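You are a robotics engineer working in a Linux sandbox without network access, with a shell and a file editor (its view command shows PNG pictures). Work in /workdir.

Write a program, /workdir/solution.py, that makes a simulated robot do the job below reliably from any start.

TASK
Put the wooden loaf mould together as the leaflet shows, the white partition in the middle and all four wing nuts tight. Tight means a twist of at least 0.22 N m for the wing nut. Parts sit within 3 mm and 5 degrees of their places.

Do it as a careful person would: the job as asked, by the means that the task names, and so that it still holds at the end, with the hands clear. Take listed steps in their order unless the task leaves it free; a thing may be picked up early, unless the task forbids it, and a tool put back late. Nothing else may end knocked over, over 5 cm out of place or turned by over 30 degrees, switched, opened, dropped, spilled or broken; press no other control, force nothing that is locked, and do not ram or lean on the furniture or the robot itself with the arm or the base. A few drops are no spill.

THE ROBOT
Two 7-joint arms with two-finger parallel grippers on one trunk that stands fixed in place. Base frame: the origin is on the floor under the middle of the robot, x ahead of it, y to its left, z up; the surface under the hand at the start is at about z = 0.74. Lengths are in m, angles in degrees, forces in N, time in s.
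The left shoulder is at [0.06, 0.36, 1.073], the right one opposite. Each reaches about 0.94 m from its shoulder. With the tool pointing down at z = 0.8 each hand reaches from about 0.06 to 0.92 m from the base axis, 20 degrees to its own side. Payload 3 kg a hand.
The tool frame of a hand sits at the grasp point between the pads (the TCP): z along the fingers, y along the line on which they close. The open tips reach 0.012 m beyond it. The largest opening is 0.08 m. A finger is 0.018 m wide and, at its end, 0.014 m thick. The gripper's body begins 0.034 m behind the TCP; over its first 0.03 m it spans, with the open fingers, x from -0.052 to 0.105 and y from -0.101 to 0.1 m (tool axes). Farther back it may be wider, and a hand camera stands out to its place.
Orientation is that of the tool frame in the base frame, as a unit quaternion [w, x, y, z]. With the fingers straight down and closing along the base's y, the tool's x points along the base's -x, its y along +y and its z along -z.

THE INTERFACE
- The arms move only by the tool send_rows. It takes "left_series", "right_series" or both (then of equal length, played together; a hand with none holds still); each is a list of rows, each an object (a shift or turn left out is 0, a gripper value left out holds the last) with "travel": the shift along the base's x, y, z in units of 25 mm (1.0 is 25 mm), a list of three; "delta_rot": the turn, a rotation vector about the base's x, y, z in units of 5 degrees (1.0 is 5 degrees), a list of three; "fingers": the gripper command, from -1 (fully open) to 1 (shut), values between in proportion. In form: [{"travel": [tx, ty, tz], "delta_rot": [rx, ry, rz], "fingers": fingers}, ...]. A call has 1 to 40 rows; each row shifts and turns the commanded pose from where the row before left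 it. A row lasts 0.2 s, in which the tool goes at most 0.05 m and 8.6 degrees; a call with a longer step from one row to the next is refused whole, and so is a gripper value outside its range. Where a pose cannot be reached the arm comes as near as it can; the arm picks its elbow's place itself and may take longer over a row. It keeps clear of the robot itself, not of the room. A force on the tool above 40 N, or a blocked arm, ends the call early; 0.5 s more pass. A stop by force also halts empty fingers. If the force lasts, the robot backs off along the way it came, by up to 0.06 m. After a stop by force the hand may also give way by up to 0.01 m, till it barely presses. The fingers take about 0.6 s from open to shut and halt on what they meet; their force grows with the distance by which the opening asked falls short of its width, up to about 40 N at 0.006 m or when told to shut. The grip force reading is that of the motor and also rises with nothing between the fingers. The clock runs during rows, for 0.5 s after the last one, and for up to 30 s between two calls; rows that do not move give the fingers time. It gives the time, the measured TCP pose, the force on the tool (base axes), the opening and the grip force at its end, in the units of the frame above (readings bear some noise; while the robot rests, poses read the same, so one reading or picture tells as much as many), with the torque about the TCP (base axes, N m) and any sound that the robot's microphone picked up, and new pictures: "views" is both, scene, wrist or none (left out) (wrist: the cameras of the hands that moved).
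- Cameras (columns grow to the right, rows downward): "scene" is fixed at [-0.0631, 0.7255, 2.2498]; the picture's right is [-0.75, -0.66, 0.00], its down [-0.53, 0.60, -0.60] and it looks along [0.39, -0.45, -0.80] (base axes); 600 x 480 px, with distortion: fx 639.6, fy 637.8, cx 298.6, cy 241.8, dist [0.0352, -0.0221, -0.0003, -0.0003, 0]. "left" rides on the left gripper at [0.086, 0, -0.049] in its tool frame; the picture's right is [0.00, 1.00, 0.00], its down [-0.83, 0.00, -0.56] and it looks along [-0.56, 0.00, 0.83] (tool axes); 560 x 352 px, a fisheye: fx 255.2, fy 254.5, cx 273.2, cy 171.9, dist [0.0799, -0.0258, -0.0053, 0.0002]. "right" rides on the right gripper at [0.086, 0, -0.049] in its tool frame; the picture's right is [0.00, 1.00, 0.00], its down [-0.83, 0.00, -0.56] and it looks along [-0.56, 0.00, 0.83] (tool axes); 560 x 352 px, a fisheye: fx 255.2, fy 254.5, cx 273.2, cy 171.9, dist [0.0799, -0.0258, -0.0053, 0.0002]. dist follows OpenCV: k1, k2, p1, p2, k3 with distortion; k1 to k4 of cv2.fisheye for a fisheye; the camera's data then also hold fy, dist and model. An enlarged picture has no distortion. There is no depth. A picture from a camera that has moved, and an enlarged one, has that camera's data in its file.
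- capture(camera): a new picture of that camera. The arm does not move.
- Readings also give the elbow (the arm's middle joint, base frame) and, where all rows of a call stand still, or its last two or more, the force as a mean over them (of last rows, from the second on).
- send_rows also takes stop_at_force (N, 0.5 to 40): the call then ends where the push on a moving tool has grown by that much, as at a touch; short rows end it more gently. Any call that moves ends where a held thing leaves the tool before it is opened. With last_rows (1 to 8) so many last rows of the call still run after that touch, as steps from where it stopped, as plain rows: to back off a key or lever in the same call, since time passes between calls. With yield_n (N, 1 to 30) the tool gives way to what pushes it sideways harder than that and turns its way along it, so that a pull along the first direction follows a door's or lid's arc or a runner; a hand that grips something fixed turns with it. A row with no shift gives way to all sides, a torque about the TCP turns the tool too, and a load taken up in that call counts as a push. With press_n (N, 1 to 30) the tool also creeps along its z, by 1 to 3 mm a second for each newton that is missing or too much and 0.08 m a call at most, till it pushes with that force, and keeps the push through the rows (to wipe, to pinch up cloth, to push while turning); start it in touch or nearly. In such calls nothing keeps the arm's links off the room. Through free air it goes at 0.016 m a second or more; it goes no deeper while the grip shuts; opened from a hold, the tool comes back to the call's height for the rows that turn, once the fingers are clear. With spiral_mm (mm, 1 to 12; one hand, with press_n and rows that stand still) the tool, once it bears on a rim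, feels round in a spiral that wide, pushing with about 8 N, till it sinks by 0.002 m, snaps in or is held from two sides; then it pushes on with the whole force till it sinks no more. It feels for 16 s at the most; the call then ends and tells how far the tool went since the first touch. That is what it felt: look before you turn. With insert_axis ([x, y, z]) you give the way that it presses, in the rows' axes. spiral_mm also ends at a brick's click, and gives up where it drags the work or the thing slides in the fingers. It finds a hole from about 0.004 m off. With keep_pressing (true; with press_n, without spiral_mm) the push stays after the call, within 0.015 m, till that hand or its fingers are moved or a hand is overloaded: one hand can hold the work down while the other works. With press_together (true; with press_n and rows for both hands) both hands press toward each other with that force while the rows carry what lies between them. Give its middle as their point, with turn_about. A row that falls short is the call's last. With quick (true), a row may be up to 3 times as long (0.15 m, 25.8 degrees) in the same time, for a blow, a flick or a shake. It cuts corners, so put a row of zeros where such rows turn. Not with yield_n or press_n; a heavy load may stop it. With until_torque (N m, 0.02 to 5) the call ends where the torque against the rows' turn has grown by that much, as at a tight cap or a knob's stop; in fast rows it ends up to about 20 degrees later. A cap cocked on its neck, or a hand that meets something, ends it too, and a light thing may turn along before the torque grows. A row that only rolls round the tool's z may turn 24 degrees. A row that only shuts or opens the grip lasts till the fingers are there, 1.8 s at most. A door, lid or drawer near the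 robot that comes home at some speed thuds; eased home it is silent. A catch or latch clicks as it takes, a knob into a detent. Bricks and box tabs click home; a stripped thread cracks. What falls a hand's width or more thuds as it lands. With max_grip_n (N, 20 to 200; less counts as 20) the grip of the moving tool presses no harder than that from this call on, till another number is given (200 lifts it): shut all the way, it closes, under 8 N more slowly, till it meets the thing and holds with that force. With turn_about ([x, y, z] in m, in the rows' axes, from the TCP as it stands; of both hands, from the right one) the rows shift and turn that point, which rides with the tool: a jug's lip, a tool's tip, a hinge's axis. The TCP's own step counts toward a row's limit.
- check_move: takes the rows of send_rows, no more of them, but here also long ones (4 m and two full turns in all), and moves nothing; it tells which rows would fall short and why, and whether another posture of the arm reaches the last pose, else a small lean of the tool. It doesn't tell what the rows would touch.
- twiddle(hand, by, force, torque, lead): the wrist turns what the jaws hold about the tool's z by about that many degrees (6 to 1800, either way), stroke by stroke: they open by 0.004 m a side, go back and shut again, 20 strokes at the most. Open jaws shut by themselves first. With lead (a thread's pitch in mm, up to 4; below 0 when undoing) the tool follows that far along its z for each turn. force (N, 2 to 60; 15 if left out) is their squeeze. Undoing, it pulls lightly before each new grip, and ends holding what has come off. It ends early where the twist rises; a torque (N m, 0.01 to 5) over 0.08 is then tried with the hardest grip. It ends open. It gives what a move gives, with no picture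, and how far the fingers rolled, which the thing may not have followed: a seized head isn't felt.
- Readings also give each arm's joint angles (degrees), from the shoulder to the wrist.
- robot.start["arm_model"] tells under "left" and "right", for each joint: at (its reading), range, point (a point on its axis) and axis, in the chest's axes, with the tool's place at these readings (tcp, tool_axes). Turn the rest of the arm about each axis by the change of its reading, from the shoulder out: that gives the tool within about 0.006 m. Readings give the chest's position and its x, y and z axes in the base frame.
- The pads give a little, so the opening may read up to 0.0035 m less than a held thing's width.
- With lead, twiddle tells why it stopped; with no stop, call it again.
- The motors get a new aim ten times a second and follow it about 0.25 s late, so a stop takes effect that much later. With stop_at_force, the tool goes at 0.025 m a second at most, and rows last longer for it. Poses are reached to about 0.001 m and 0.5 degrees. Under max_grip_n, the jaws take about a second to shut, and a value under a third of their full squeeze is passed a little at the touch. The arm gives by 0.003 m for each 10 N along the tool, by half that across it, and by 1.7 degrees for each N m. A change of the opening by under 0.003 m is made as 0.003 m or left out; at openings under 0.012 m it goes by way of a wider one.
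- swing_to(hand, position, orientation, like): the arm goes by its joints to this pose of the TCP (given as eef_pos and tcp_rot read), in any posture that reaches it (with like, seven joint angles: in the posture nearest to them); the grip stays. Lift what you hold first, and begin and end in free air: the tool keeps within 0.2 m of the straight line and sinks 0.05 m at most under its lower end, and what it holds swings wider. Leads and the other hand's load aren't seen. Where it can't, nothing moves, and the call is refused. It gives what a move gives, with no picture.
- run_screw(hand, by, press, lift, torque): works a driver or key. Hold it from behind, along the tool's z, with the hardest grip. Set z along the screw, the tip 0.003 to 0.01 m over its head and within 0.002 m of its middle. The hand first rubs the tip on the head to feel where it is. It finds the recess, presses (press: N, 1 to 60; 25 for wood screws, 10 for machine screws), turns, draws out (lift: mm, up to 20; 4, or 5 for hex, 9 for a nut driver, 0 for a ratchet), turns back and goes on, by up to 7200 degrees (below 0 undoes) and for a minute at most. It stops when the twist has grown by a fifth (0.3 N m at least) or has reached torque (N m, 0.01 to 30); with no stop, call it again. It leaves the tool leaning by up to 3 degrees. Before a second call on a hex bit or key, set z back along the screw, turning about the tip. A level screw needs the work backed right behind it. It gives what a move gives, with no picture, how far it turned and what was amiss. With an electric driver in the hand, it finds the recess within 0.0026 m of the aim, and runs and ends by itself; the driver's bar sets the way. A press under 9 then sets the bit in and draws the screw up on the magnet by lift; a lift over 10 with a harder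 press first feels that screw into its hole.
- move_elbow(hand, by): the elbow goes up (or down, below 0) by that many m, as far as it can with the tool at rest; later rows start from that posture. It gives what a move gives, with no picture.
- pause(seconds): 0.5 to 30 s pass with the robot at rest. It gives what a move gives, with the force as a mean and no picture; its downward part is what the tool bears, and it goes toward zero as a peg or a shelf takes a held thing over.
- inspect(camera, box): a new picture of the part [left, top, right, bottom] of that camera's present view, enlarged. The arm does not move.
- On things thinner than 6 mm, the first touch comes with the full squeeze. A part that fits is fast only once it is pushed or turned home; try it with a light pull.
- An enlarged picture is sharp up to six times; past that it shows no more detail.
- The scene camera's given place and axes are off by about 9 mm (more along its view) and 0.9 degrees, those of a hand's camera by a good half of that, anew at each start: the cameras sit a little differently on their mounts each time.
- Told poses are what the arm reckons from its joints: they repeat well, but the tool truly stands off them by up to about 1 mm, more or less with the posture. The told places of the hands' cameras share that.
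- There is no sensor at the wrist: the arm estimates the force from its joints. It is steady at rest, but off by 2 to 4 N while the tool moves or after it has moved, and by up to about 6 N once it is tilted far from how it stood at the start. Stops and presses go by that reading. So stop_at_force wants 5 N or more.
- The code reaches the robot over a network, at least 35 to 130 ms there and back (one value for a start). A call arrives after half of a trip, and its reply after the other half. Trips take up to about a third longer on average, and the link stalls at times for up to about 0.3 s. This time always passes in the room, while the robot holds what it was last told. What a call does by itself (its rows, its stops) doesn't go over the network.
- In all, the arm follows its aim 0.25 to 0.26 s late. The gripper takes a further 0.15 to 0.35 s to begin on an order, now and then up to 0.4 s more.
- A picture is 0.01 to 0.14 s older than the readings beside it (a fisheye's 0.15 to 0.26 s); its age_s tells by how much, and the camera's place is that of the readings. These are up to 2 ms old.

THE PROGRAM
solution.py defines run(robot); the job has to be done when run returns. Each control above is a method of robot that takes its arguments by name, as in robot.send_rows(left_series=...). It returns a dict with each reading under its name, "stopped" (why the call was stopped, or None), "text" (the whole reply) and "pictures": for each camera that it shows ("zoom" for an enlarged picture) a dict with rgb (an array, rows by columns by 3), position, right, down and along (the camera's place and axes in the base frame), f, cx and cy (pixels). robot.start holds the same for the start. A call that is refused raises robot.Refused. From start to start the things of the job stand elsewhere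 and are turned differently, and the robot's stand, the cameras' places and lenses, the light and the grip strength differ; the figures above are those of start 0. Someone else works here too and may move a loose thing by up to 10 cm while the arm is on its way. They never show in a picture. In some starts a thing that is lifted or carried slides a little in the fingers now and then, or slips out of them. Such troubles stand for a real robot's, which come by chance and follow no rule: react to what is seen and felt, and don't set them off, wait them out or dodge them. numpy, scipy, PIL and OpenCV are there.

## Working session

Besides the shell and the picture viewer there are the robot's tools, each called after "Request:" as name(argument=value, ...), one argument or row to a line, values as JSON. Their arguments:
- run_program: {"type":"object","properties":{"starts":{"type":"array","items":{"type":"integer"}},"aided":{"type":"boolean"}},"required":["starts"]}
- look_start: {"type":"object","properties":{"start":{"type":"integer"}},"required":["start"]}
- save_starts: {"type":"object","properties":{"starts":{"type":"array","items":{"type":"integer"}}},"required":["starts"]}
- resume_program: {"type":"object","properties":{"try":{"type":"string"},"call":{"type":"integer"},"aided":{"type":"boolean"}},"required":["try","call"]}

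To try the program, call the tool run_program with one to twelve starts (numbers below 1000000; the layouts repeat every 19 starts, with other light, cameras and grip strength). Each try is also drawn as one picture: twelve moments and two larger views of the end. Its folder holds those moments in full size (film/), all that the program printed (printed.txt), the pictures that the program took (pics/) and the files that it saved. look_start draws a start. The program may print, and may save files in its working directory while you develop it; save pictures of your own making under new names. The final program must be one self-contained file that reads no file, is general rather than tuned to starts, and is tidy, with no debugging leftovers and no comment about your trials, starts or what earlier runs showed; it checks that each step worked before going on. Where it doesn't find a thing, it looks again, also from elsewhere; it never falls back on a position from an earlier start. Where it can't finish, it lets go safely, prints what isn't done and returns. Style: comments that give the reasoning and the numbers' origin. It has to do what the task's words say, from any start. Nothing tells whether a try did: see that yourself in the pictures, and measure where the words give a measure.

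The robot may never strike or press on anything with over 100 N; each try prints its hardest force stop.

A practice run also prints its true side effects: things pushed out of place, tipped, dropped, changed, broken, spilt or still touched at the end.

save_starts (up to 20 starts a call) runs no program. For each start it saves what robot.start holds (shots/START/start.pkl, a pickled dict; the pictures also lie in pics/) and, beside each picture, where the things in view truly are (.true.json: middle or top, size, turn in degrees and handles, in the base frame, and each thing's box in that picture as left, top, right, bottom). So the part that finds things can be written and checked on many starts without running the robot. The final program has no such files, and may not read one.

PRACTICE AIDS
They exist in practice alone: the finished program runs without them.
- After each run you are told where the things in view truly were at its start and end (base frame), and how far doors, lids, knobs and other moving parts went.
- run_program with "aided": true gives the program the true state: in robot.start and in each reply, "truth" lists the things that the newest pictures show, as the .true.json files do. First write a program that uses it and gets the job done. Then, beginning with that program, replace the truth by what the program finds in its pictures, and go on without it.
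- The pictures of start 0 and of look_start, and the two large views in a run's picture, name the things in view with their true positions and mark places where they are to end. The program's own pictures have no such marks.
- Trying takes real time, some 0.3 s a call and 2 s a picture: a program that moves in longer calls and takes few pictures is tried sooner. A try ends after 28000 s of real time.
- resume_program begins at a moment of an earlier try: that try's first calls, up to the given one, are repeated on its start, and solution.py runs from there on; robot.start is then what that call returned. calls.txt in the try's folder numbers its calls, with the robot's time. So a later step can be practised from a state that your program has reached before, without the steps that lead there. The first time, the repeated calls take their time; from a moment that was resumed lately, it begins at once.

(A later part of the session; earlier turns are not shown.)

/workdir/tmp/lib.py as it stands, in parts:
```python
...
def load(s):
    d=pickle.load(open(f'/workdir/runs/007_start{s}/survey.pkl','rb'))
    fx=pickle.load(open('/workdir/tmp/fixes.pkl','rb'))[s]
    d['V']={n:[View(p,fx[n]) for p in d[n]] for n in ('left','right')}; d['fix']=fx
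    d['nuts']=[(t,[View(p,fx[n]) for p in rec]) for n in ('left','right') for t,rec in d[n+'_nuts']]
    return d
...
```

View /workdir/tmp/a.png

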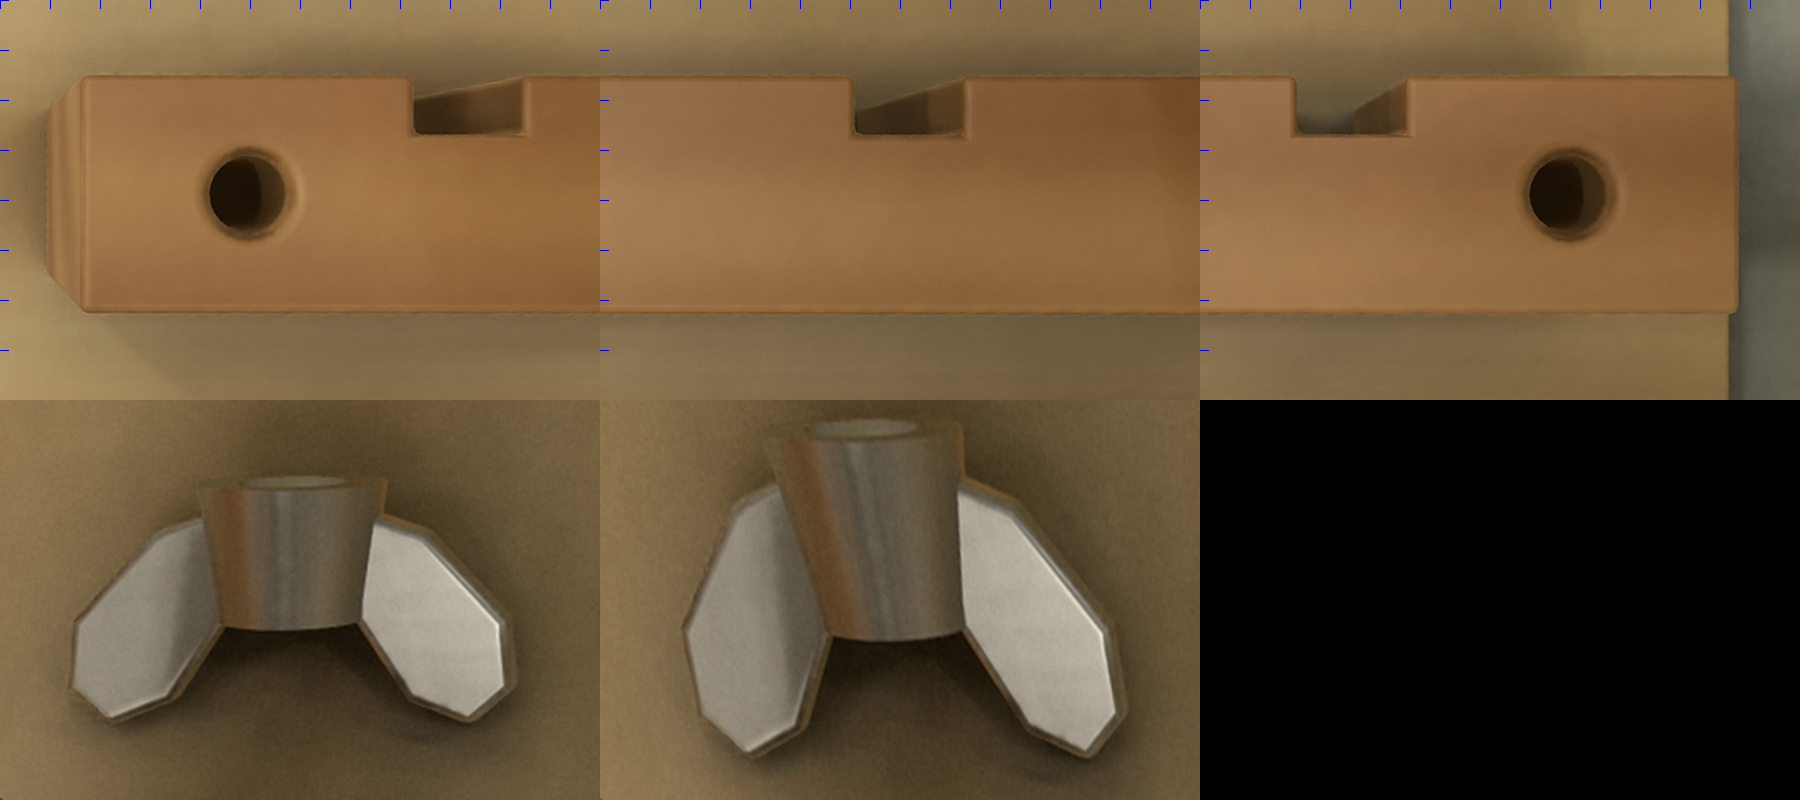

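```bash
cd /workdir; ls; ls src tmp runs | head -100; cat src/00_head.py src/10_cam.py src/12_fit.py
```

```text
pics
runs
shots
solution.py
src
start0
tmp
runs:
002_start1
003_start1
004_start4
005_start4
006_start23
006_start4
006_start42
007_start0
007_start10
007_start11
007_start12
007_start13
007_start14
007_start18
007_start2
007_start5
007_start6
007_start8
007_start9
008_start15
008_start18
008_start8
009_start15
009_start18
009_start8

src:
00_head.py
10_cam.py
12_fit.py
15_cal.py
20_kin.py
30_arm.py

tmp:
a.png
b.png
cam_old.py
dev0.py
devlog.py
fix4r.npy
fixes.pkl
kin_old.py
lib.py
mont.py
scenes0.png
scenes1.png
scenes2.png
t1.py
t1b.py
t2.py
t2b.py
t3.py
t4.py
t5.py
t6.py
import cv2
import numpy as np
from scipy.optimize import least_squares
from scipy.spatial.transform import Rotation as Rot

cv2.setNumThreads(1)
X, Y, Z = np.eye(3)
DOWN = np.diag([-1.0, 1.0, -1.0])       # fingers straight down, closing along the base's y
CAMERA = np.array([0.086, 0.0, -0.049])  # the hand camera's place in the tool frame
CAMERA_LEAN = 34.2                      # it looks this far off the tool's z, toward the fingers


class Trouble(Exception):
    """A step did not work."""


def turn(axis, degrees):
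    return Rot.from_rotvec(np.radians(degrees) * unit(np.asarray(axis, float))).as_matrix()


def unit(v):
    return v / (np.linalg.norm(v, axis=-1, keepdims=True) + 1e-12)


def rotvec(R):
    """A rotation as a vector in degrees."""
    return np.degrees(Rot.from_matrix(R).as_rotvec())


def angle(a, b):
    return np.degrees(np.arccos(np.clip(unit(a) @ unit(b), -1, 1)))


def heading(v):
    return np.degrees(np.arctan2(v[1], v[0]))


class Pose:
    """A frame: its origin p and its axes, the columns of R."""
    def __init__(self, p=(0, 0, 0), R=np.eye(3)):
        self.p, self.R = np.array(p, float), np.array(R, float)

    def __matmul__(self, other):
        return Pose(self.p + self.R @ other.p, self.R @ other.R)

    def __call__(self, points):
        return np.asarray(points) @ self.R.T + self.p

    def inv(self):
        return Pose(-self.R.T @ self.p, self.R.T)

    def moved(self, shift):
        return Pose(self.p + shift, self.R)

    def turned(self, axis, degrees):
        return Pose(self.p, turn(axis, degrees) @ self.R)

    def toward(self, other, share):
        step = Rot.from_rotvec(np.radians(rotvec(other.R @ self.R.T)) * share).as_matrix()
        return Pose(self.p + share * (other.p - self.p), step @ self.R)

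    def gap(self, other):
        """Distance (m) and angle (degrees) to another pose."""
        return np.linalg.norm(other.p - self.p), np.linalg.norm(rotvec(other.R @ self.R.T))


def flat(x, y, z, yaw):
    return Pose([x, y, z], turn(Z, yaw))


def hand_axes(yaw, lean=0.0):
    """Fingers down, turned by yaw, then leaning so that the camera looks more steeply down."""
    return turn(Z, yaw) @ turn(Y, lean) @ DOWN


MOUNT = turn(Y, -CAMERA_LEAN) @ np.array([Y, -X, Z]).T  # the camera's axes in the tool frame


class View:
    """One picture with its camera's pose, corrected by the mount's measured error."""
    def __init__(self, pic, fix=np.zeros(6), tcp=None, opening=None):
        self.pic, self.opening, self.tool = pic, opening, None
        self.rgb = np.ascontiguousarray(pic['rgb'])
        self.h, self.w = self.rgb.shape[:2]
        self.f = np.array([pic['f'], pic.get('fy', pic['f'])], float)
        self.c = np.array([pic['cx'], pic['cy']], float)
        self.model = pic.get('model')
        self.k = np.array(pic.get('dist', np.zeros(5)), float)
        u, _, vt = np.linalg.svd(np.array([pic['right'], pic['down'], pic['along']], float).T)
        self.told = np.array(pic['position'], float), u @ vt
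        if tcp is not None:
            # The told place and the told TCP differ by up to 1 mm; moves go by the TCP, so it rules.
            self.tool = Pose(tcp, u @ vt @ MOUNT.T)
            self.told = self.tool(CAMERA), u @ vt
        self.blurred = {}
        self.correct(fix)

    def correct(self, fix):
        p, R = self.told
        self.p, self.R = p + R @ fix[:3], R @ Rot.from_rotvec(fix[3:]).as_matrix()
        return self

    def pixel(self, v):
        """Pixels of points given in the camera's own axes."""
        x, y, z = v[..., 0], v[..., 1], v[..., 2]
        k = self.k
        if self.model == 'fisheye':
            r = np.hypot(x, y) + 1e-12
            t = np.arctan2(r, z)
            t2 = np.minimum(t, 1.3) ** 2
            s = t * (1 + t2 * (k[0] + t2 * (k[1] + t2 * (k[2] + t2 * k[3])))) / r
        else:
            s = 1 / np.maximum(z, 1e-4)
            if self.model == 'radial':
                r2 = np.minimum((x * x + y * y) * s * s, 1.0)
                s = s * (1 + r2 * (k[0] + r2 * k[1]))
        return np.stack([x * s * self.f[0] + self.c[0], y * s * self.f[1] + self.c[1]], -1)

    def project(self, X):
        return self.pixel((np.asarray(X) - self.p) @ self.R)

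    def bearing(self, uv):
        """Unit rays of pixels in the camera's own axes."""
        m = (np.asarray(uv, float) - self.c) / self.f
        r = np.linalg.norm(m, axis=-1, keepdims=True) + 1e-12
        k = self.k
        if self.model == 'fisheye':
            t = r.copy()
            for _ in range(8):
                t2 = np.minimum(t, 1.3) ** 2
                t = r / (1 + t2 * (k[0] + t2 * (k[1] + t2 * (k[2] + t2 * k[3]))))
        else:
            t = r.copy()
            if self.model == 'radial':
                for _ in range(5):
                    t = r / (1 + t * t * (k[0] + t * t * k[1]))
            t = np.arctan(t)
        return np.concatenate([m / r * np.sin(t), np.cos(t)], -1)

    def ray(self, uv):
        return self.bearing(uv) @ self.R.T

    def on_plane(self, uv, z):
        d = self.ray(uv)
        return self.p + d * ((z - self.p[2]) / d[..., 2:])

    def inside(self, points):
        """Which points lie in the picture, within the lens circle and short of the hand's body."""
        v = (points - self.p) @ self.R
        uv = self.pixel(v)
        ok = (uv > 3).all(-1) & (uv < [self.w - 4, self.h - 4]).all(-1)
        return ok & (unit(v)[..., 2] > 0.47) & (v[..., 1] < 0.72 * v[..., 2])

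    def tones(self, blur):
        """Log colours, in which an edge is as strong in shade as in light; blur in px."""
        blur = 0.8 * 2 ** int(np.clip(np.round(np.log2(blur / 0.8)), 0, 3))
        if blur not in self.blurred:
            self.blurred[blur] = cv2.GaussianBlur(np.log(self.rgb + np.float32(20)), (0, 0), blur)
        return self.blurred[blur], blur


def sample(image, uv):
    """An image's values at these pixels, of any array shape."""
    grid = uv.reshape(-1, uv.shape[-2], 2).astype(np.float32)
    values = cv2.remap(image, grid, None, cv2.INTER_LINEAR, borderMode=cv2.BORDER_REPLICATE)
    return values.reshape(uv.shape[:-1] + image.shape[2:])


class Shape:
    """A thing as the edges that it shows and the convex solids that hide them."""
    def __init__(self, spacing):
        self.spacing, self.cones, self.solids = spacing, [], []
        self.marks = np.zeros((0, 4, 3))  # point, tangent and the normals of the two faces that meet

    def edge(self, a, b, face, other=None, spacing=None):
        a, b = np.array(a, float), np.array(b, float)
        n = max(1, int(round(np.linalg.norm(b - a) / (spacing or self.spacing))))
        rest = [unit(b - a), face, face if other is None else other]
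        self.marks = np.r_[self.marks, [[a + (b - a) * (i + 0.5) / n, *rest] for i in range(n)]]

    def ring(self, centre, radius, face, rim=False, n=16):
        """A level circle: a hole's mouth, or with rim a round body's edge."""
        for a in np.arange(n) * 2 * np.pi / n:
            out = np.array([np.cos(a), np.sin(a), 0])
            self.marks = np.r_[self.marks, [[centre + radius * out, np.cross(Z, out), face, out if rim else face]]]

    def solid(self, normals, points):
        normals = unit(np.array(normals, float))
        self.solids.append((normals, (normals * points).sum(1)))

    def block(self, low, high):
        self.solid([X, Y, Z, -X, -Y, -Z], np.array([high] * 3 + [low] * 3, float))

    def box(self, low, high, skip=()):
        """A box with its twelve edges, less those between the pairs of faces in skip."""
        ends = np.array([low, high], float)
        for i, j, k in ((0, 1, 2), (1, 2, 0), (2, 0, 1)):
            for u in (0, 1):
                for v in (0, 1):
                    if {'-+'[u] + 'xyz'[j], '-+'[v] + 'xyz'[k]} not in skip:
                        line = ends.copy()
                        line[:, j], line[:, k] = ends[u, j], ends[v, k]
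                        self.edge(*line, np.eye(3)[j] * (2 * u - 1), np.eye(3)[k] * (2 * v - 1))
        self.block(low, high)

    def hides(self, points, eye, margin):
        """Which points the solids, grown by margin, hide from the eye (all in the shape's frame)."""
        hidden = np.zeros(len(points), bool)
        for normals, offsets in self.solids:
            out, rate = points @ normals.T - offsets - margin, (eye - points) @ normals.T
            at = -out / np.where(np.abs(rate) < 1e-9, 1e-9, rate)
            enter = np.where(rate <= -1e-9, at, 0).max(1, initial=0)
            hidden |= enter < np.where(rate > -1e-9, at, 1).min(1, initial=1)
        return hidden

    def seen_from(self, eye):
        """Points and tangents of the edges that show from there, outlines of round parts included."""
        points, tangents, face, other = self.marks.transpose(1, 0, 2)
        sight = unit(eye - points)
        keep = ((face * sight).sum(1) > 0.03) | ((other * sight).sum(1) > 0.03)
        points, tangents = [points[keep]], [tangents[keep]]
        for foot, r0, height, r1, n in self.cones:
            d = eye - foot
            cosine = (r0 + (r1 - r0) * d[2] / height) / (np.hypot(d[0], d[1]) + 1e-9)
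            if abs(cosine) < 0.95:
                for side in (-1, 1):
                    a = np.arctan2(d[1], d[0]) + side * np.arccos(cosine)
                    out = np.array([np.cos(a), np.sin(a), 0])
                    run = (r1 - r0) * out + height * Z
                    points.append(foot + r0 * out + np.outer((np.arange(n) + 0.5) / n, run))
                    tangents.append(np.tile(unit(run), (n, 1)))
        points, tangents = np.concatenate(points), np.concatenate(tangents)
        keep = ~self.hides(points, eye, -0.0002) & (np.abs((tangents * unit(eye - points)).sum(1)) < 0.96)
        return points[keep], tangents[keep]


def finger_shape(opening):
    """Both fingers in the tool frame: the pad, the slanting shank, the root."""
    shape = Shape(0.002)
    for s in (-1, 1):
        for x, y0, y1, z0, z1 in ((0.009, 0, 0.014, -0.007, 0.0124), (0.009, 0.007, 0.02, -0.016, -0.007),
                                  (0.011, 0.011, 0.027, -0.04, -0.016)):
            ys = s * (opening / 2 + np.array([y0, y1]))
            shape.block([-x, ys.min(), z0], [x, ys.max(), z1])
    return shape


def in_the_open(view, points, others=(), fingers=True):
    """Which points the view shows, past the fingers and the other (shape, pose) pairs."""
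    ok = view.inside(points)
    screens = list(others) + ([(finger_shape(view.opening), view.tool)] if fingers and view.tool else [])
    for shape, pose in screens:
        back = pose.inv()
        ok &= ~shape.hides(back(points), back(view.p), 0.0006)
    return ok


def find_edges(view, points, tangents, reach):
    """Look across each expected edge, reach (m) either way, for a step in colour.

    Gives the found pixel, the edge's normal there, metres per pixel and the step's strength (0 to 1).
    """
    uv = view.project(points)
    along = unit(view.project(points + 1e-4 * tangents) - uv)
    across = along[:, ::-1] * [1, -1]
    scale = np.linalg.norm(points - view.p, axis=1) / view.f[0]
    step = np.maximum(reach / scale / 8, 0.3)
    tones, blur = view.tones(np.median(step) * 0.9)
    offsets = np.arange(-10, 11)[:, None, None] * step[:, None, None, None] * across[:, None, None]
    spread = np.array([-1.5, 0, 1.5])[:, None] * blur * along[:, None, None]
    profile = sample(tones, uv[:, None, None] + offsets + spread).mean(2)
    rise = np.linalg.norm(profile[:, 2:] - profile[:, :-2], axis=2) / (2 * step[:, None]) * blur
    low, mid, high = rise[:, :-2], rise[:, 1:-1], rise[:, 2:]
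    strength = mid ** 2 / (mid ** 2 + 0.04 ** 2) * ((mid >= low) & (mid > high))  # grain gives about 0.01
    k = (strength * mid ** 0.25 * np.exp(-(np.arange(-8, 9) / 8) ** 2)).argmax(1)
    low, mid, high, strength = (a[np.arange(len(k)), k] for a in (low, mid, high, strength))
    peak = (k - 8 + np.clip((low - high) / (2 * (low - 2 * mid + high) - 1e-9), -0.5, 0.5)) * step
    return uv + peak[:, None] * across, across, scale, strength


def edge_sightings(shape, pose, views, reach, others=(), fingers=True):
    sightings = []
    for view in views:
        points, tangents = shape.seen_from(pose.inv()(view.p))
        keep = in_the_open(view, pose(points), others, fingers)
        if keep.sum() > 3:
            found = find_edges(view, pose(points[keep]), tangents[keep] @ pose.R.T, reach)
            sightings.append((view, points[keep], *found))
    return sightings


def edge_misses(sightings, pose):
    """How far (m) each expected edge lies off the found one."""
    return np.concatenate([((view.project(pose(points)) - uv) * across).sum(1) * scale
                           for view, points, uv, across, scale, _ in sightings])


def nudged(pose, change):
    return Pose(pose.p + change[:3], cv2.Rodrigues(np.array(change[3:], float))[0] @ pose.R)


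def fit(shape, pose, views, reaches, slack, others=(), fingers=True):
    """Draw the shape's edges onto those in the views, looking less far each round.

    slack: how far the pose may well be off, in m along and degrees about the base's axes.
    Gives the pose, the share of its edges that were found in place, and their number.
    """
    slack = np.r_[slack[:3], np.radians(slack[3:])] + 1e-7
    prior = pose
    for reach in reaches:
        sightings = edge_sightings(shape, pose, views, reach, others, fingers)
        if not sightings:
            return pose, 0.0, 0
        scale, strength = (np.concatenate([s[i] for s in sightings]) for i in (4, 5))
        noise = np.maximum(0.3 * reach, 0.6 * scale)
        miss = edge_misses(sightings, pose)
        J = np.array([edge_misses(sightings, nudged(pose, e * 1e-5)) - miss for e in np.eye(6)]).T / 1e-5
        off = np.r_[pose.p - prior.p, np.radians(rotvec(pose.R @ prior.R.T))]
        change = np.zeros(6)
        for _ in range(4):
            # Neighbouring points on an edge share their errors, so each counts as a third.
            weight = strength / (1 + ((miss + J @ change) / noise) ** 2) ** 2 / noise ** 2 / 3
            change = -np.linalg.solve(J.T @ (J * weight[:, None]) + np.diag(slack ** -2.0),
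                                      J.T @ (weight * miss) + off / slack ** 2)
        pose = nudged(pose, change)
    agree = strength * np.exp(-((miss + J @ change) / (1.5 * noise)) ** 2)
    return pose, float(agree.mean()), len(agree)
```

```bash
cd /workdir; cat src/15_cal.py src/20_kin.py src/30_arm.py tmp/devlog.py tmp/lib.py
```

```text
def feature_pairs(views):
    """Features matched between views: both views' numbers and both rays."""
    sift = cv2.SIFT_create(contrastThreshold=0.015, enable_precise_upscale=True)
    found = []
    for view in views:
        keys, looks = sift.detectAndCompute(cv2.cvtColor(view.rgb, cv2.COLOR_RGB2GRAY), None)
        found.append((view.bearing(np.array([k.pt for k in keys])), looks))
    pairs = []
    for i, (rays_i, looks_i) in enumerate(found):
        for j, (rays_j, looks_j) in enumerate(found[:i]):
            for best, second in cv2.BFMatcher().knnMatch(looks_i, looks_j, k=2):
                a, b = rays_i[best.queryIdx], rays_j[best.trainIdx]
                if best.distance < 0.78 * second.distance and a @ b < 0.9999:  # else it rides with the hand
                    pairs.append([i, j, *a, *b])
    pairs = np.array(pairs)
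    return pairs[:, 0].astype(int), pairs[:, 1].astype(int), pairs[:, 2:5], pairs[:, 5:8]


def cross_rays(views, pairs):
    """For each pair of rays: the angle by which they miss, their meeting point and its least range."""
    i, j, a, b = pairs
    places, axes = np.array([v.p for v in views]), np.array([v.R for v in views])
    a, b = np.einsum('nij,nj->ni', axes[i], a), np.einsum('nij,nj->ni', axes[j], b)
    base, normal = places[j] - places[i], np.cross(a, b)
    square = (normal ** 2).sum(1) + 1e-12
    range_a, range_b = [(np.cross(base, ray) * normal).sum(1) / square for ray in (b, a)]
    miss = (base * normal).sum(1) / np.sqrt(square) / np.hypot(range_a, range_b)
    return miss, places[i] + a * range_a[:, None], np.minimum(range_a, range_b)


def calibrate(views):
    """The mount's error (shift, turn; camera axes) that makes matched rays meet, and those points."""
    pairs = feature_pairs(views)
    miss, points, near = cross_rays([v.correct(np.zeros(6)) for v in views], pairs)
    keep = (np.abs(miss) < 0.06) & (near > 0.12) & (near < 0.9) & (points[:, 2] < 1.03)
    pairs = [part[keep] for part in pairs]
    fix = np.zeros(6)
    for scale in (0.015, 0.004, 0.001):  # from the told error down to a quarter of a pixel
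        fix = least_squares(lambda f: cross_rays([v.correct(f) for v in views], pairs)[0], fix,
                            loss='cauchy', f_scale=scale, x_scale=[1e-3] * 3 + [3e-3] * 3).x
    miss, points, _ = cross_rays([v.correct(fix) for v in views], pairs)
    return fix, points[np.abs(miss) < 0.002]


class Chain:
    """An arm's kinematics from robot.start['arm_model'], in the base frame."""
    REST = np.radians([0, -10, 0, 130, 0, 58, 0])  # elbow up, as the arms start

    def __init__(self, model, chest):
        self.at = np.radians(model['at'])
        self.low, self.high = np.radians(model['range']).T
        self.point = np.array(model['point']) + chest
        self.axis = unit(np.array(model['axis']))
        self.K = np.array([np.cross(np.eye(3), a) for a in self.axis])
        self.KK = self.K @ self.K
        u, _, vt = np.linalg.svd(np.array(model['tool_axes']).T)
        self.tool = Pose(np.array(model['tcp']) + chest, u @ vt)

    def fk(self, q):
        """The tool's pose, and each joint's point and axis."""
        d = (q - self.at)[:, None, None]
        turns = np.eye(3) + np.sin(d) * self.K + (1 - np.cos(d)) * self.KK
        R, t = np.eye(3), np.zeros(3)
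        points, axes = np.empty((7, 3)), np.empty((7, 3))
        for i in range(7):
            points[i], axes[i] = R @ self.point[i] + t, R @ self.axis[i]
            R = R @ turns[i]
            t = points[i] - R @ self.point[i]
        return Pose(t, R) @ self.tool, points, axes

    def ik(self, q, goal, rest=None, steps=40):
        """Joints near q for this pose, with the elbow drawn toward rest if given; or None."""
        q = np.array(q, float)
        for i in range(steps):
            tool, points, axes = self.fk(q)
            e = np.concatenate([goal.p - tool.p, 0.3 * cv2.Rodrigues(goal.R @ tool.R.T)[0].ravel()])
            J = np.concatenate([np.cross(axes, tool.p - points).T, 0.3 * axes.T])
            inv = J.T @ np.linalg.inv(J @ J.T + 2e-4 * np.eye(6))
            dq = inv @ e
            if rest is not None and i < steps - 15:
                pull = 0.3 * (rest - q) * [1, 1, 1, 1, 1, 1, 0]
                dq += pull - inv @ (J @ pull)
            elif np.abs(e).max() < 2e-4:
                return q
            q = np.clip(q + dq / max(1, np.abs(dq).max() / 0.4), self.low, self.high)
        return None

    def margin(self, q):
        """Degrees to the nearest joint stop."""
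        return np.degrees(np.minimum(q - self.low, self.high - q).min())

    def postures(self, goal, rest=REST):
        """Elbow-up postures that reach the pose, one for each way round of the last joint."""
        found = []
        for roll in (-45, -150, 60):
            q = self.ik(np.r_[rest[:6], np.radians(roll)], goal, rest)
            if q is not None and all(np.abs(q - other).max() > 0.5 for other in found):
                found.append(q)
        return sorted(found, key=lambda q: np.linalg.norm((q - rest)[:6]))


class Arm:
    """One arm with its gripper and camera."""
    def __init__(self, cell, name):
        self.cell, self.robot, self.name = cell, cell.robot, name
        start = self.robot.start
        self.chain = Chain(start['arm_model'][name], np.array(start['chest position']))
        self.sign = 1 if name == 'left' else -1
        self.fix = np.zeros(6)
        self.aim = self.pose

    def read(self, what):
        return np.array(self.cell.state[f'{self.name}_{what}'], float)

    @property
    def pose(self):
        w, x, y, z = self.read('tcp_rot')
        return Pose(self.read('eef_pos'), Rot.from_quat([x, y, z, w]).as_matrix())

    @property
    def q(self):
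        return np.radians(self.read('joint angles'))

    @property
    def opening(self):
        return float(self.read('opening'))

    def row(self, shift=(0, 0, 0), spin=(0, 0, 0), opening=None):
        row = {'travel': [float(v) / 0.025 for v in shift], 'delta_rot': [float(v) / 5 for v in spin]}
        if opening is not None:
            row['fingers'] = float(np.clip(1 - opening / 0.04, -1, 1))
        return row

    def send(self, rows, **options):
        """Play the rows; returns why they were cut short, or None."""
        for i in range(0, len(rows), 40):
            reply = self.robot.send_rows(**{self.name + '_series': rows[i:i + 40]}, **options)
            self.cell.state = reply
            if reply['stopped']:
                self.aim = self.pose
                return reply['stopped']
            for row in rows[i:i + 40]:
                spin = Rot.from_rotvec(np.radians(row['delta_rot']) * 5).as_matrix()
                self.aim = Pose(self.aim.p + np.array(row['travel']) * 0.025, spin @ self.aim.R)
        return None

    def line(self, *goals, step=0.03, spin=8.0, opening=None, still=0, **options):
        """Straight moves through these poses, at most step (m) and spin (degrees) a row."""
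        rows, here = [], self.aim
        for goal in goals:
            way, swing = here.gap(goal)
            n = int(max(1, np.ceil(way / step - 1e-6), np.ceil(swing / spin - 1e-6)))
            rows += [self.row((goal.p - here.p) / n, rotvec(goal.R @ here.R.T) / n, opening)] * n
            here = goal
        return self.send(rows + [self.row()] * still, **options)

    def fingers(self, opening, still=1, **options):
        return self.send([self.row(opening=opening)] + [self.row()] * still, **options)

    def swing(self, goal, q):
        x, y, z, w = Rot.from_matrix(goal.R).as_quat().tolist()
        reply = self.robot.swing_to(hand=self.name, position=goal.p.tolist(), orientation=[w, x, y, z],
                                    like=np.degrees(q).tolist())
        self.cell.state = reply
        self.aim = self.pose if reply['stopped'] else goal
        return reply['stopped']

    def look(self, settle=0.8):
        """A picture; the pause lets the arm come to rest and the picture catch up with it."""
        if settle:
            self.cell.state = self.robot.pause(seconds=settle)
        return self.view(self.robot.capture(camera=self.name)['pictures'][self.name])

    def view(self, pic):
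        return View(pic, self.fix, self.pose.p, self.opening)

    def eye(self):
        """Where the camera looks from now, without taking a picture."""
        right, down, along = (self.pose.R @ MOUNT).T
        return self.view(dict(self.robot.start['pictures'][self.name], right=right, down=down, along=along))

    def zoom(self, points, least=58):
        """An enlarged picture round these points; least (px) keeps within the sharp six times."""
        eye = self.eye()
        uv = eye.project(np.reshape(points, (-1, 3)))
        half = min(max(np.ptp(uv, axis=0).max() / 2, least / 2), eye.h / 2 - 1)
        mid = np.clip((uv.min(0) + uv.max(0)) / 2, half, np.array([eye.w, eye.h]) - half)
        box = [int(v) for v in (*(mid - half), *(mid + half))]
        return self.view(self.robot.inspect(camera=self.name, box=box)['pictures']['zoom'])


def camera_at(place, yaw, lean):
    """The tool pose that puts the hand camera at this place."""
    axes = hand_axes(yaw, lean)
    return Pose(np.array(place) - axes @ CAMERA, axes)


import pickle, time, traceback
_LOG=open('log.txt','w'); _T0=time.time()
def log(*a):
    _LOG.write(' '.join((np.array2string(np.round(x,4),separator=',',suppress_small=True) if isinstance(x,np.ndarray) else ('%.4g'%x if isinstance(x,float) else str(x))) for x in a)+'\n'); _LOG.flush()
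def dump(name,obj): pickle.dump(obj,open(name+'.pkl','wb'))
class Cell0:
    def __init__(s,robot):
        s.robot=robot; s.state=robot.start
        s.arms={n:Arm(s,n) for n in ('left','right')}
def pk(v): return (v.pic,v.tool.p,v.opening)
def T(robot,name,k=0):
    t=[t for t in robot.start['truth'] if t['name'].startswith(name)][k]; return flat(*t['centre'],t['yaw'])
def go(a,g):
    qs=a.chain.postures(g); return a.swing(g,qs[0])
import glob,pickle,time,sys
from PIL import Image
for f in sorted(glob.glob('/workdir/src/[0-9]*.py')): exec(compile(open(f).read(),f,'exec'))
def log(*a): print(*[(np.array2string(np.round(x,4),separator=',',suppress_small=True) if isinstance(x,np.ndarray) else ('%.4g'%x if isinstance(x,float) else x)) for x in a])
def save(name,ims,cols,size=None):
    ims=[Image.fromarray(np.clip(i,0,255).astype(np.uint8)).convert('RGB') for i in ims]
    if size: ims=[i.resize((size,int(size*i.height/i.width)),Image.LANCZOS) for i in ims]
    w=max(i.width for i in ims); h=max(i.height for i in ims)
    W=Image.new('RGB',(w*cols,h*((len(ims)+cols-1)//cols)))
    for k,i in enumerate(ims): W.paste(i,((k%cols)*w,(k//cols)*h))
    W.save('/workdir/tmp/'+name+'.png')
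def rect(view,pose,hx,hy,res):
    xs=np.arange(-hx,hx,res)+res/2; ys=np.arange(-hy,hy,res)+res/2
    G=np.stack([*np.meshgrid(xs,-ys),np.zeros((len(ys),len(xs)))],-1)
    uv=view.project(pose(G)).astype(np.float32)
    return cv2.remap(view.rgb,uv[...,0],uv[...,1],cv2.INTER_CUBIC)
STARTS=[0,2,5,6,8,9,10,11,12,14,18]
def load(s):
    d=pickle.load(open(f'/workdir/runs/007_start{s}/survey.pkl','rb'))
    fx=pickle.load(open('/workdir/tmp/fixes.pkl','rb'))[s]
    d['V']={n:[View(p,fx[n]) for p in d[n]] for n in ('left','right')}; d['fix']=fx
    d['nuts']=[(t,[View(p,fx[n]) for p in rec]) for n in ('left','right') for t,rec in d[n+'_nuts']]
    return d
def uv_(r,fix=np.zeros(6)): return View(r[0],fix,r[1],r[2])
def draw(view,shape,pose,k=1,others=(),fingers=True,img=None,col=(0,255,0)):
    if img is None: img=cv2.resize(view.rgb,None,fx=k,fy=k,interpolation=cv2.INTER_CUBIC)
    P,Tn=shape.seen_from(pose.inv()(view.p)); P=pose(P); P=P[in_the_open(view,P,others,fingers)]
    for u in view.project(P): cv2.circle(img,(int(((u[0]+.5)*k-.5)*16),int(((u[1]+.5)*k-.5)*16)),20,col,-1,cv2.LINE_AA,4)
    return img
```

```bash
cd /workdir; cat solution.py | tail -70; python3 -c "
import json
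d=json.load(open('shots/0/pics/000_scene.true.json'))
print(type(d));
for t in (d if isinstance(d,list) else d.get('things',d)): print(t)
"
```

```text
        right, down, along = (self.pose.R @ MOUNT).T
        return self.view(dict(self.robot.start['pictures'][self.name], right=right, down=down, along=along))

    def zoom(self, points, least=58):
        """An enlarged picture round these points; least (px) keeps within the sharp six times."""
        eye = self.eye()
        uv = eye.project(np.reshape(points, (-1, 3)))
        half = min(max(np.ptp(uv, axis=0).max() / 2, least / 2), eye.h / 2 - 1)
        mid = np.clip((uv.min(0) + uv.max(0)) / 2, half, np.array([eye.w, eye.h]) - half)
        box = [int(v) for v in (*(mid - half), *(mid + half))]
        return self.view(self.robot.inspect(camera=self.name, box=box)['pictures']['zoom'])


def camera_at(place, yaw, lean):
    """The tool pose that puts the hand camera at this place."""
    axes = hand_axes(yaw, lean)
    return Pose(np.array(place) - axes @ CAMERA, axes)


import pickle, time, traceback
_LOG=open('log.txt','w'); _T0=time.time()
def log(*a):
    _LOG.write(' '.join((np.array2string(np.round(x,4),separator=',',suppress_small=True) if isinstance(x,np.ndarray) else ('%.4g'%x if isinstance(x,float) else str(x))) for x in a)+'\n'); _LOG.flush()
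def dump(name,obj): pickle.dump(obj,open(name+'.pkl','wb'))
class Cell0:
    def __init__(s,robot):
        s.robot=robot; s.state=robot.start
        s.arms={n:Arm(s,n) for n in ('left','right')}
def pk(v): return (v.pic,v.tool.p,v.opening)
def T(robot,name,k=0):
    t=[t for t in robot.start['truth'] if t['name'].startswith(name)][k]; return flat(*t['centre'],t['yaw'])
def go(a,g):
    qs=a.chain.postures(g); return a.swing(g,qs[0])
SURVEY=[((0.42,0.36,1.17),0,15),((0.62,0.36,1.16),0,38),((0.60,0.47,1.17),-75,5),((0.66,0.25,1.2),-165,20),((0.58,0.08,1.18),70,25),((0.42,0.06,1.15),0,5),((0.45,0.1,1.1),0,-15),((0.62,0.0,1.08),90,35),((0.58,0.2,1.08),-100,35),((0.55,0.1,1.1),-150,-5)]
def run(robot):
    c=Cell0(robot); out={}
    for a in c.arms.values(): go(a,Pose([0.35,0.45*a.sign,1.1],DOWN))
    for n,a in c.arms.items():
        V=[]
        for (x,y,z),yaw,lean in SURVEY:
            go(a,camera_at([x,y*a.sign,z],yaw*a.sign,lean)); V.append(a.look())
        a.fix,P=calibrate(V); log(n,a.fix,len(P))
        out[n]={'survey':[pk(v) for v in V],'fix':a.fix,'fingers':[],'close':[]}
        go(a,Pose([0.45,0.0,0.93],hand_axes(0,0)))
        for op in (0.08,0.04,0.012):
            a.fingers(op,still=3)
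            for sg in (-1,1): out[n]['fingers'].append(pk(a.zoom(a.pose(np.array([[x,sg*(op/2+y),z] for x in (-.012,.012) for y in (-.004,.018) for z in (-0.016,.016)])))))
        a.fingers(0.08)
        if n=='right':
            S=T(robot,'grooved',1); B=T(robot,'studded')
            for x in (-0.115,0,0.115):
                p=S([x,0,0.033]); g=camera_at(p+[-0.03,0,0.16],0,15); go(a,g); a.look()
                out[n]['close'].append(pk(a.zoom(p+np.array([[1,1,0],[-1,-1,0]])*0.035)))
            for x,y in ((1,1),(1,-1),(-1,1),(-1,-1)):
                p=B([x*0.122,y*0.052,0.0]); g=camera_at(p+[-0.09,-0.03,0.2],0,0)
                if not a.chain.postures(g): continue
                go(a,g); a.look()
                out[n]['close'].append(pk(a.zoom(p+np.array([[1,1,1.2],[-1,-1,-1],[1,1,-1],[-1,-1,1.2]])*[0.03,0.03,0.04])))
            a.line(a.aim.moved(Z*0.1))
        dump('geo',out); go(a,Pose([0.35,0.45*a.sign,1.1],DOWN))
    # how low can a leaning hand go over bare table
    a=c.arms['right']
    a.fingers(0.036)
    for lean in (0,20,30,-45,-60,-70):
        g=Pose([0.55,-0.47,0.86],hand_axes(90,lean))
        if lean==0: go(a,g.moved(Z*0.15))
        a.line(g); a.line(g.moved(-Z*0.06),still=3)
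        st=a.line(g.moved(-Z*0.13),step=0.002,stop_at_force=6)
        log(lean,a.pose.p,np.degrees(a.q),a.read('contact_force'),a.read('ft_torque'),st)
        a.line(Pose(g.p,a.aim.R))
<class 'dict'>
{'name': 'studded base board', 'centre': [0.628, -0.056, 0.786], 'size': [0.29, 0.14, 0.092], 'yaw': -35.0, 'tilt': 0, 'foot_top_z': [0.74, 0.832], 'box': [254, 268, 293, 320]}
{'name': 'grooved side', 'centre': [0.619, 0.203, 0.779], 'size': [0.27, 0.024, 0.066], 'yaw': -7.0, 'tilt': 0, 'foot_top_z': [0.746, 0.812], 'box': [180, 287, 253, 371]}
{'name': 'end wall', 'centre': [0.671, 0.299, 0.779], 'size': [0.01, 0.09, 0.066], 'yaw': -97.0, 'tilt': 0, 'foot_top_z': [0.746, 0.812], 'box': [161, 323, 188, 360]}
{'name': 'grooved side', 'centre': [0.64, -0.276, 0.779], 'size': [0.27, 0.024, 0.066], 'yaw': -6.0, 'tilt': 0, 'foot_top_z': [0.746, 0.812], 'box': [290, 185, 360, 254]}
{'name': 'end wall', 'centre': [0.671, -0.357, 0.779], 'size': [0.01, 0.09, 0.066], 'yaw': -96.0, 'tilt': 0, 'foot_top_z': [0.746, 0.812], 'box': [320, 182, 344, 214]}
{'name': 'loaf partition', 'centre': [0.663, -0.427, 0.779], 'size': [0.01, 0.09, 0.066], 'yaw': -96.0, 'tilt': 0, 'foot_top_z': [0.746, 0.812], 'box': [336, 177, 360, 202]}
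{'name': 'wing nut', 'centre': [0.751, 0.263, 0.752], 'size': [0.036, 0.015, 0.02], 'yaw': 167.0, 'tilt': 98, 'foot_top_z': [0.74, 0.764], 'box': [159, 315, 170, 325]}
{'name': 'wing nut', 'centre': [0.664, 0.386, 0.749], 'size': [0.036, 0.015, 0.02], 'yaw': -172.0, 'tilt': 141, 'foot_top_z': [0.736, 0.761], 'box': [146, 367, 159, 377]}
{'name': 'wing nut', 'centre': [0.495, -0.311, 0.752], 'size': [0.036, 0.015, 0.02], 'yaw': -62.0, 'tilt': 116, 'foot_top_z': [0.741, 0.763], 'box': [364, 238, 371, 248]}
{'name': 'wing nut', 'centre': [0.741, -0.371, 0.752], 'size': [0.036, 0.015, 0.02], 'yaw': -90.0, 'tilt': 116, 'foot_top_z': [0.741, 0.763], 'box': [313, 187, 321, 195]}
{'name': 'right mould parts board', 'centre': [0.632, -0.348, 0.749], 'size': [0.22, 0.31, 0.018], 'yaw': -96.0, 'tilt': 0, 'foot_top_z': [0.74, 0.758], 'box': [279, 169, 400, 262]}
{'name': 'left mould parts board', 'centre': [0.627, 0.274, 0.749], 'size': [0.22, 0.31, 0.018], 'yaw': -97.0, 'tilt': 0, 'foot_top_z': [0.74, 0.758], 'box': [126, 290, 265, 420]}
```

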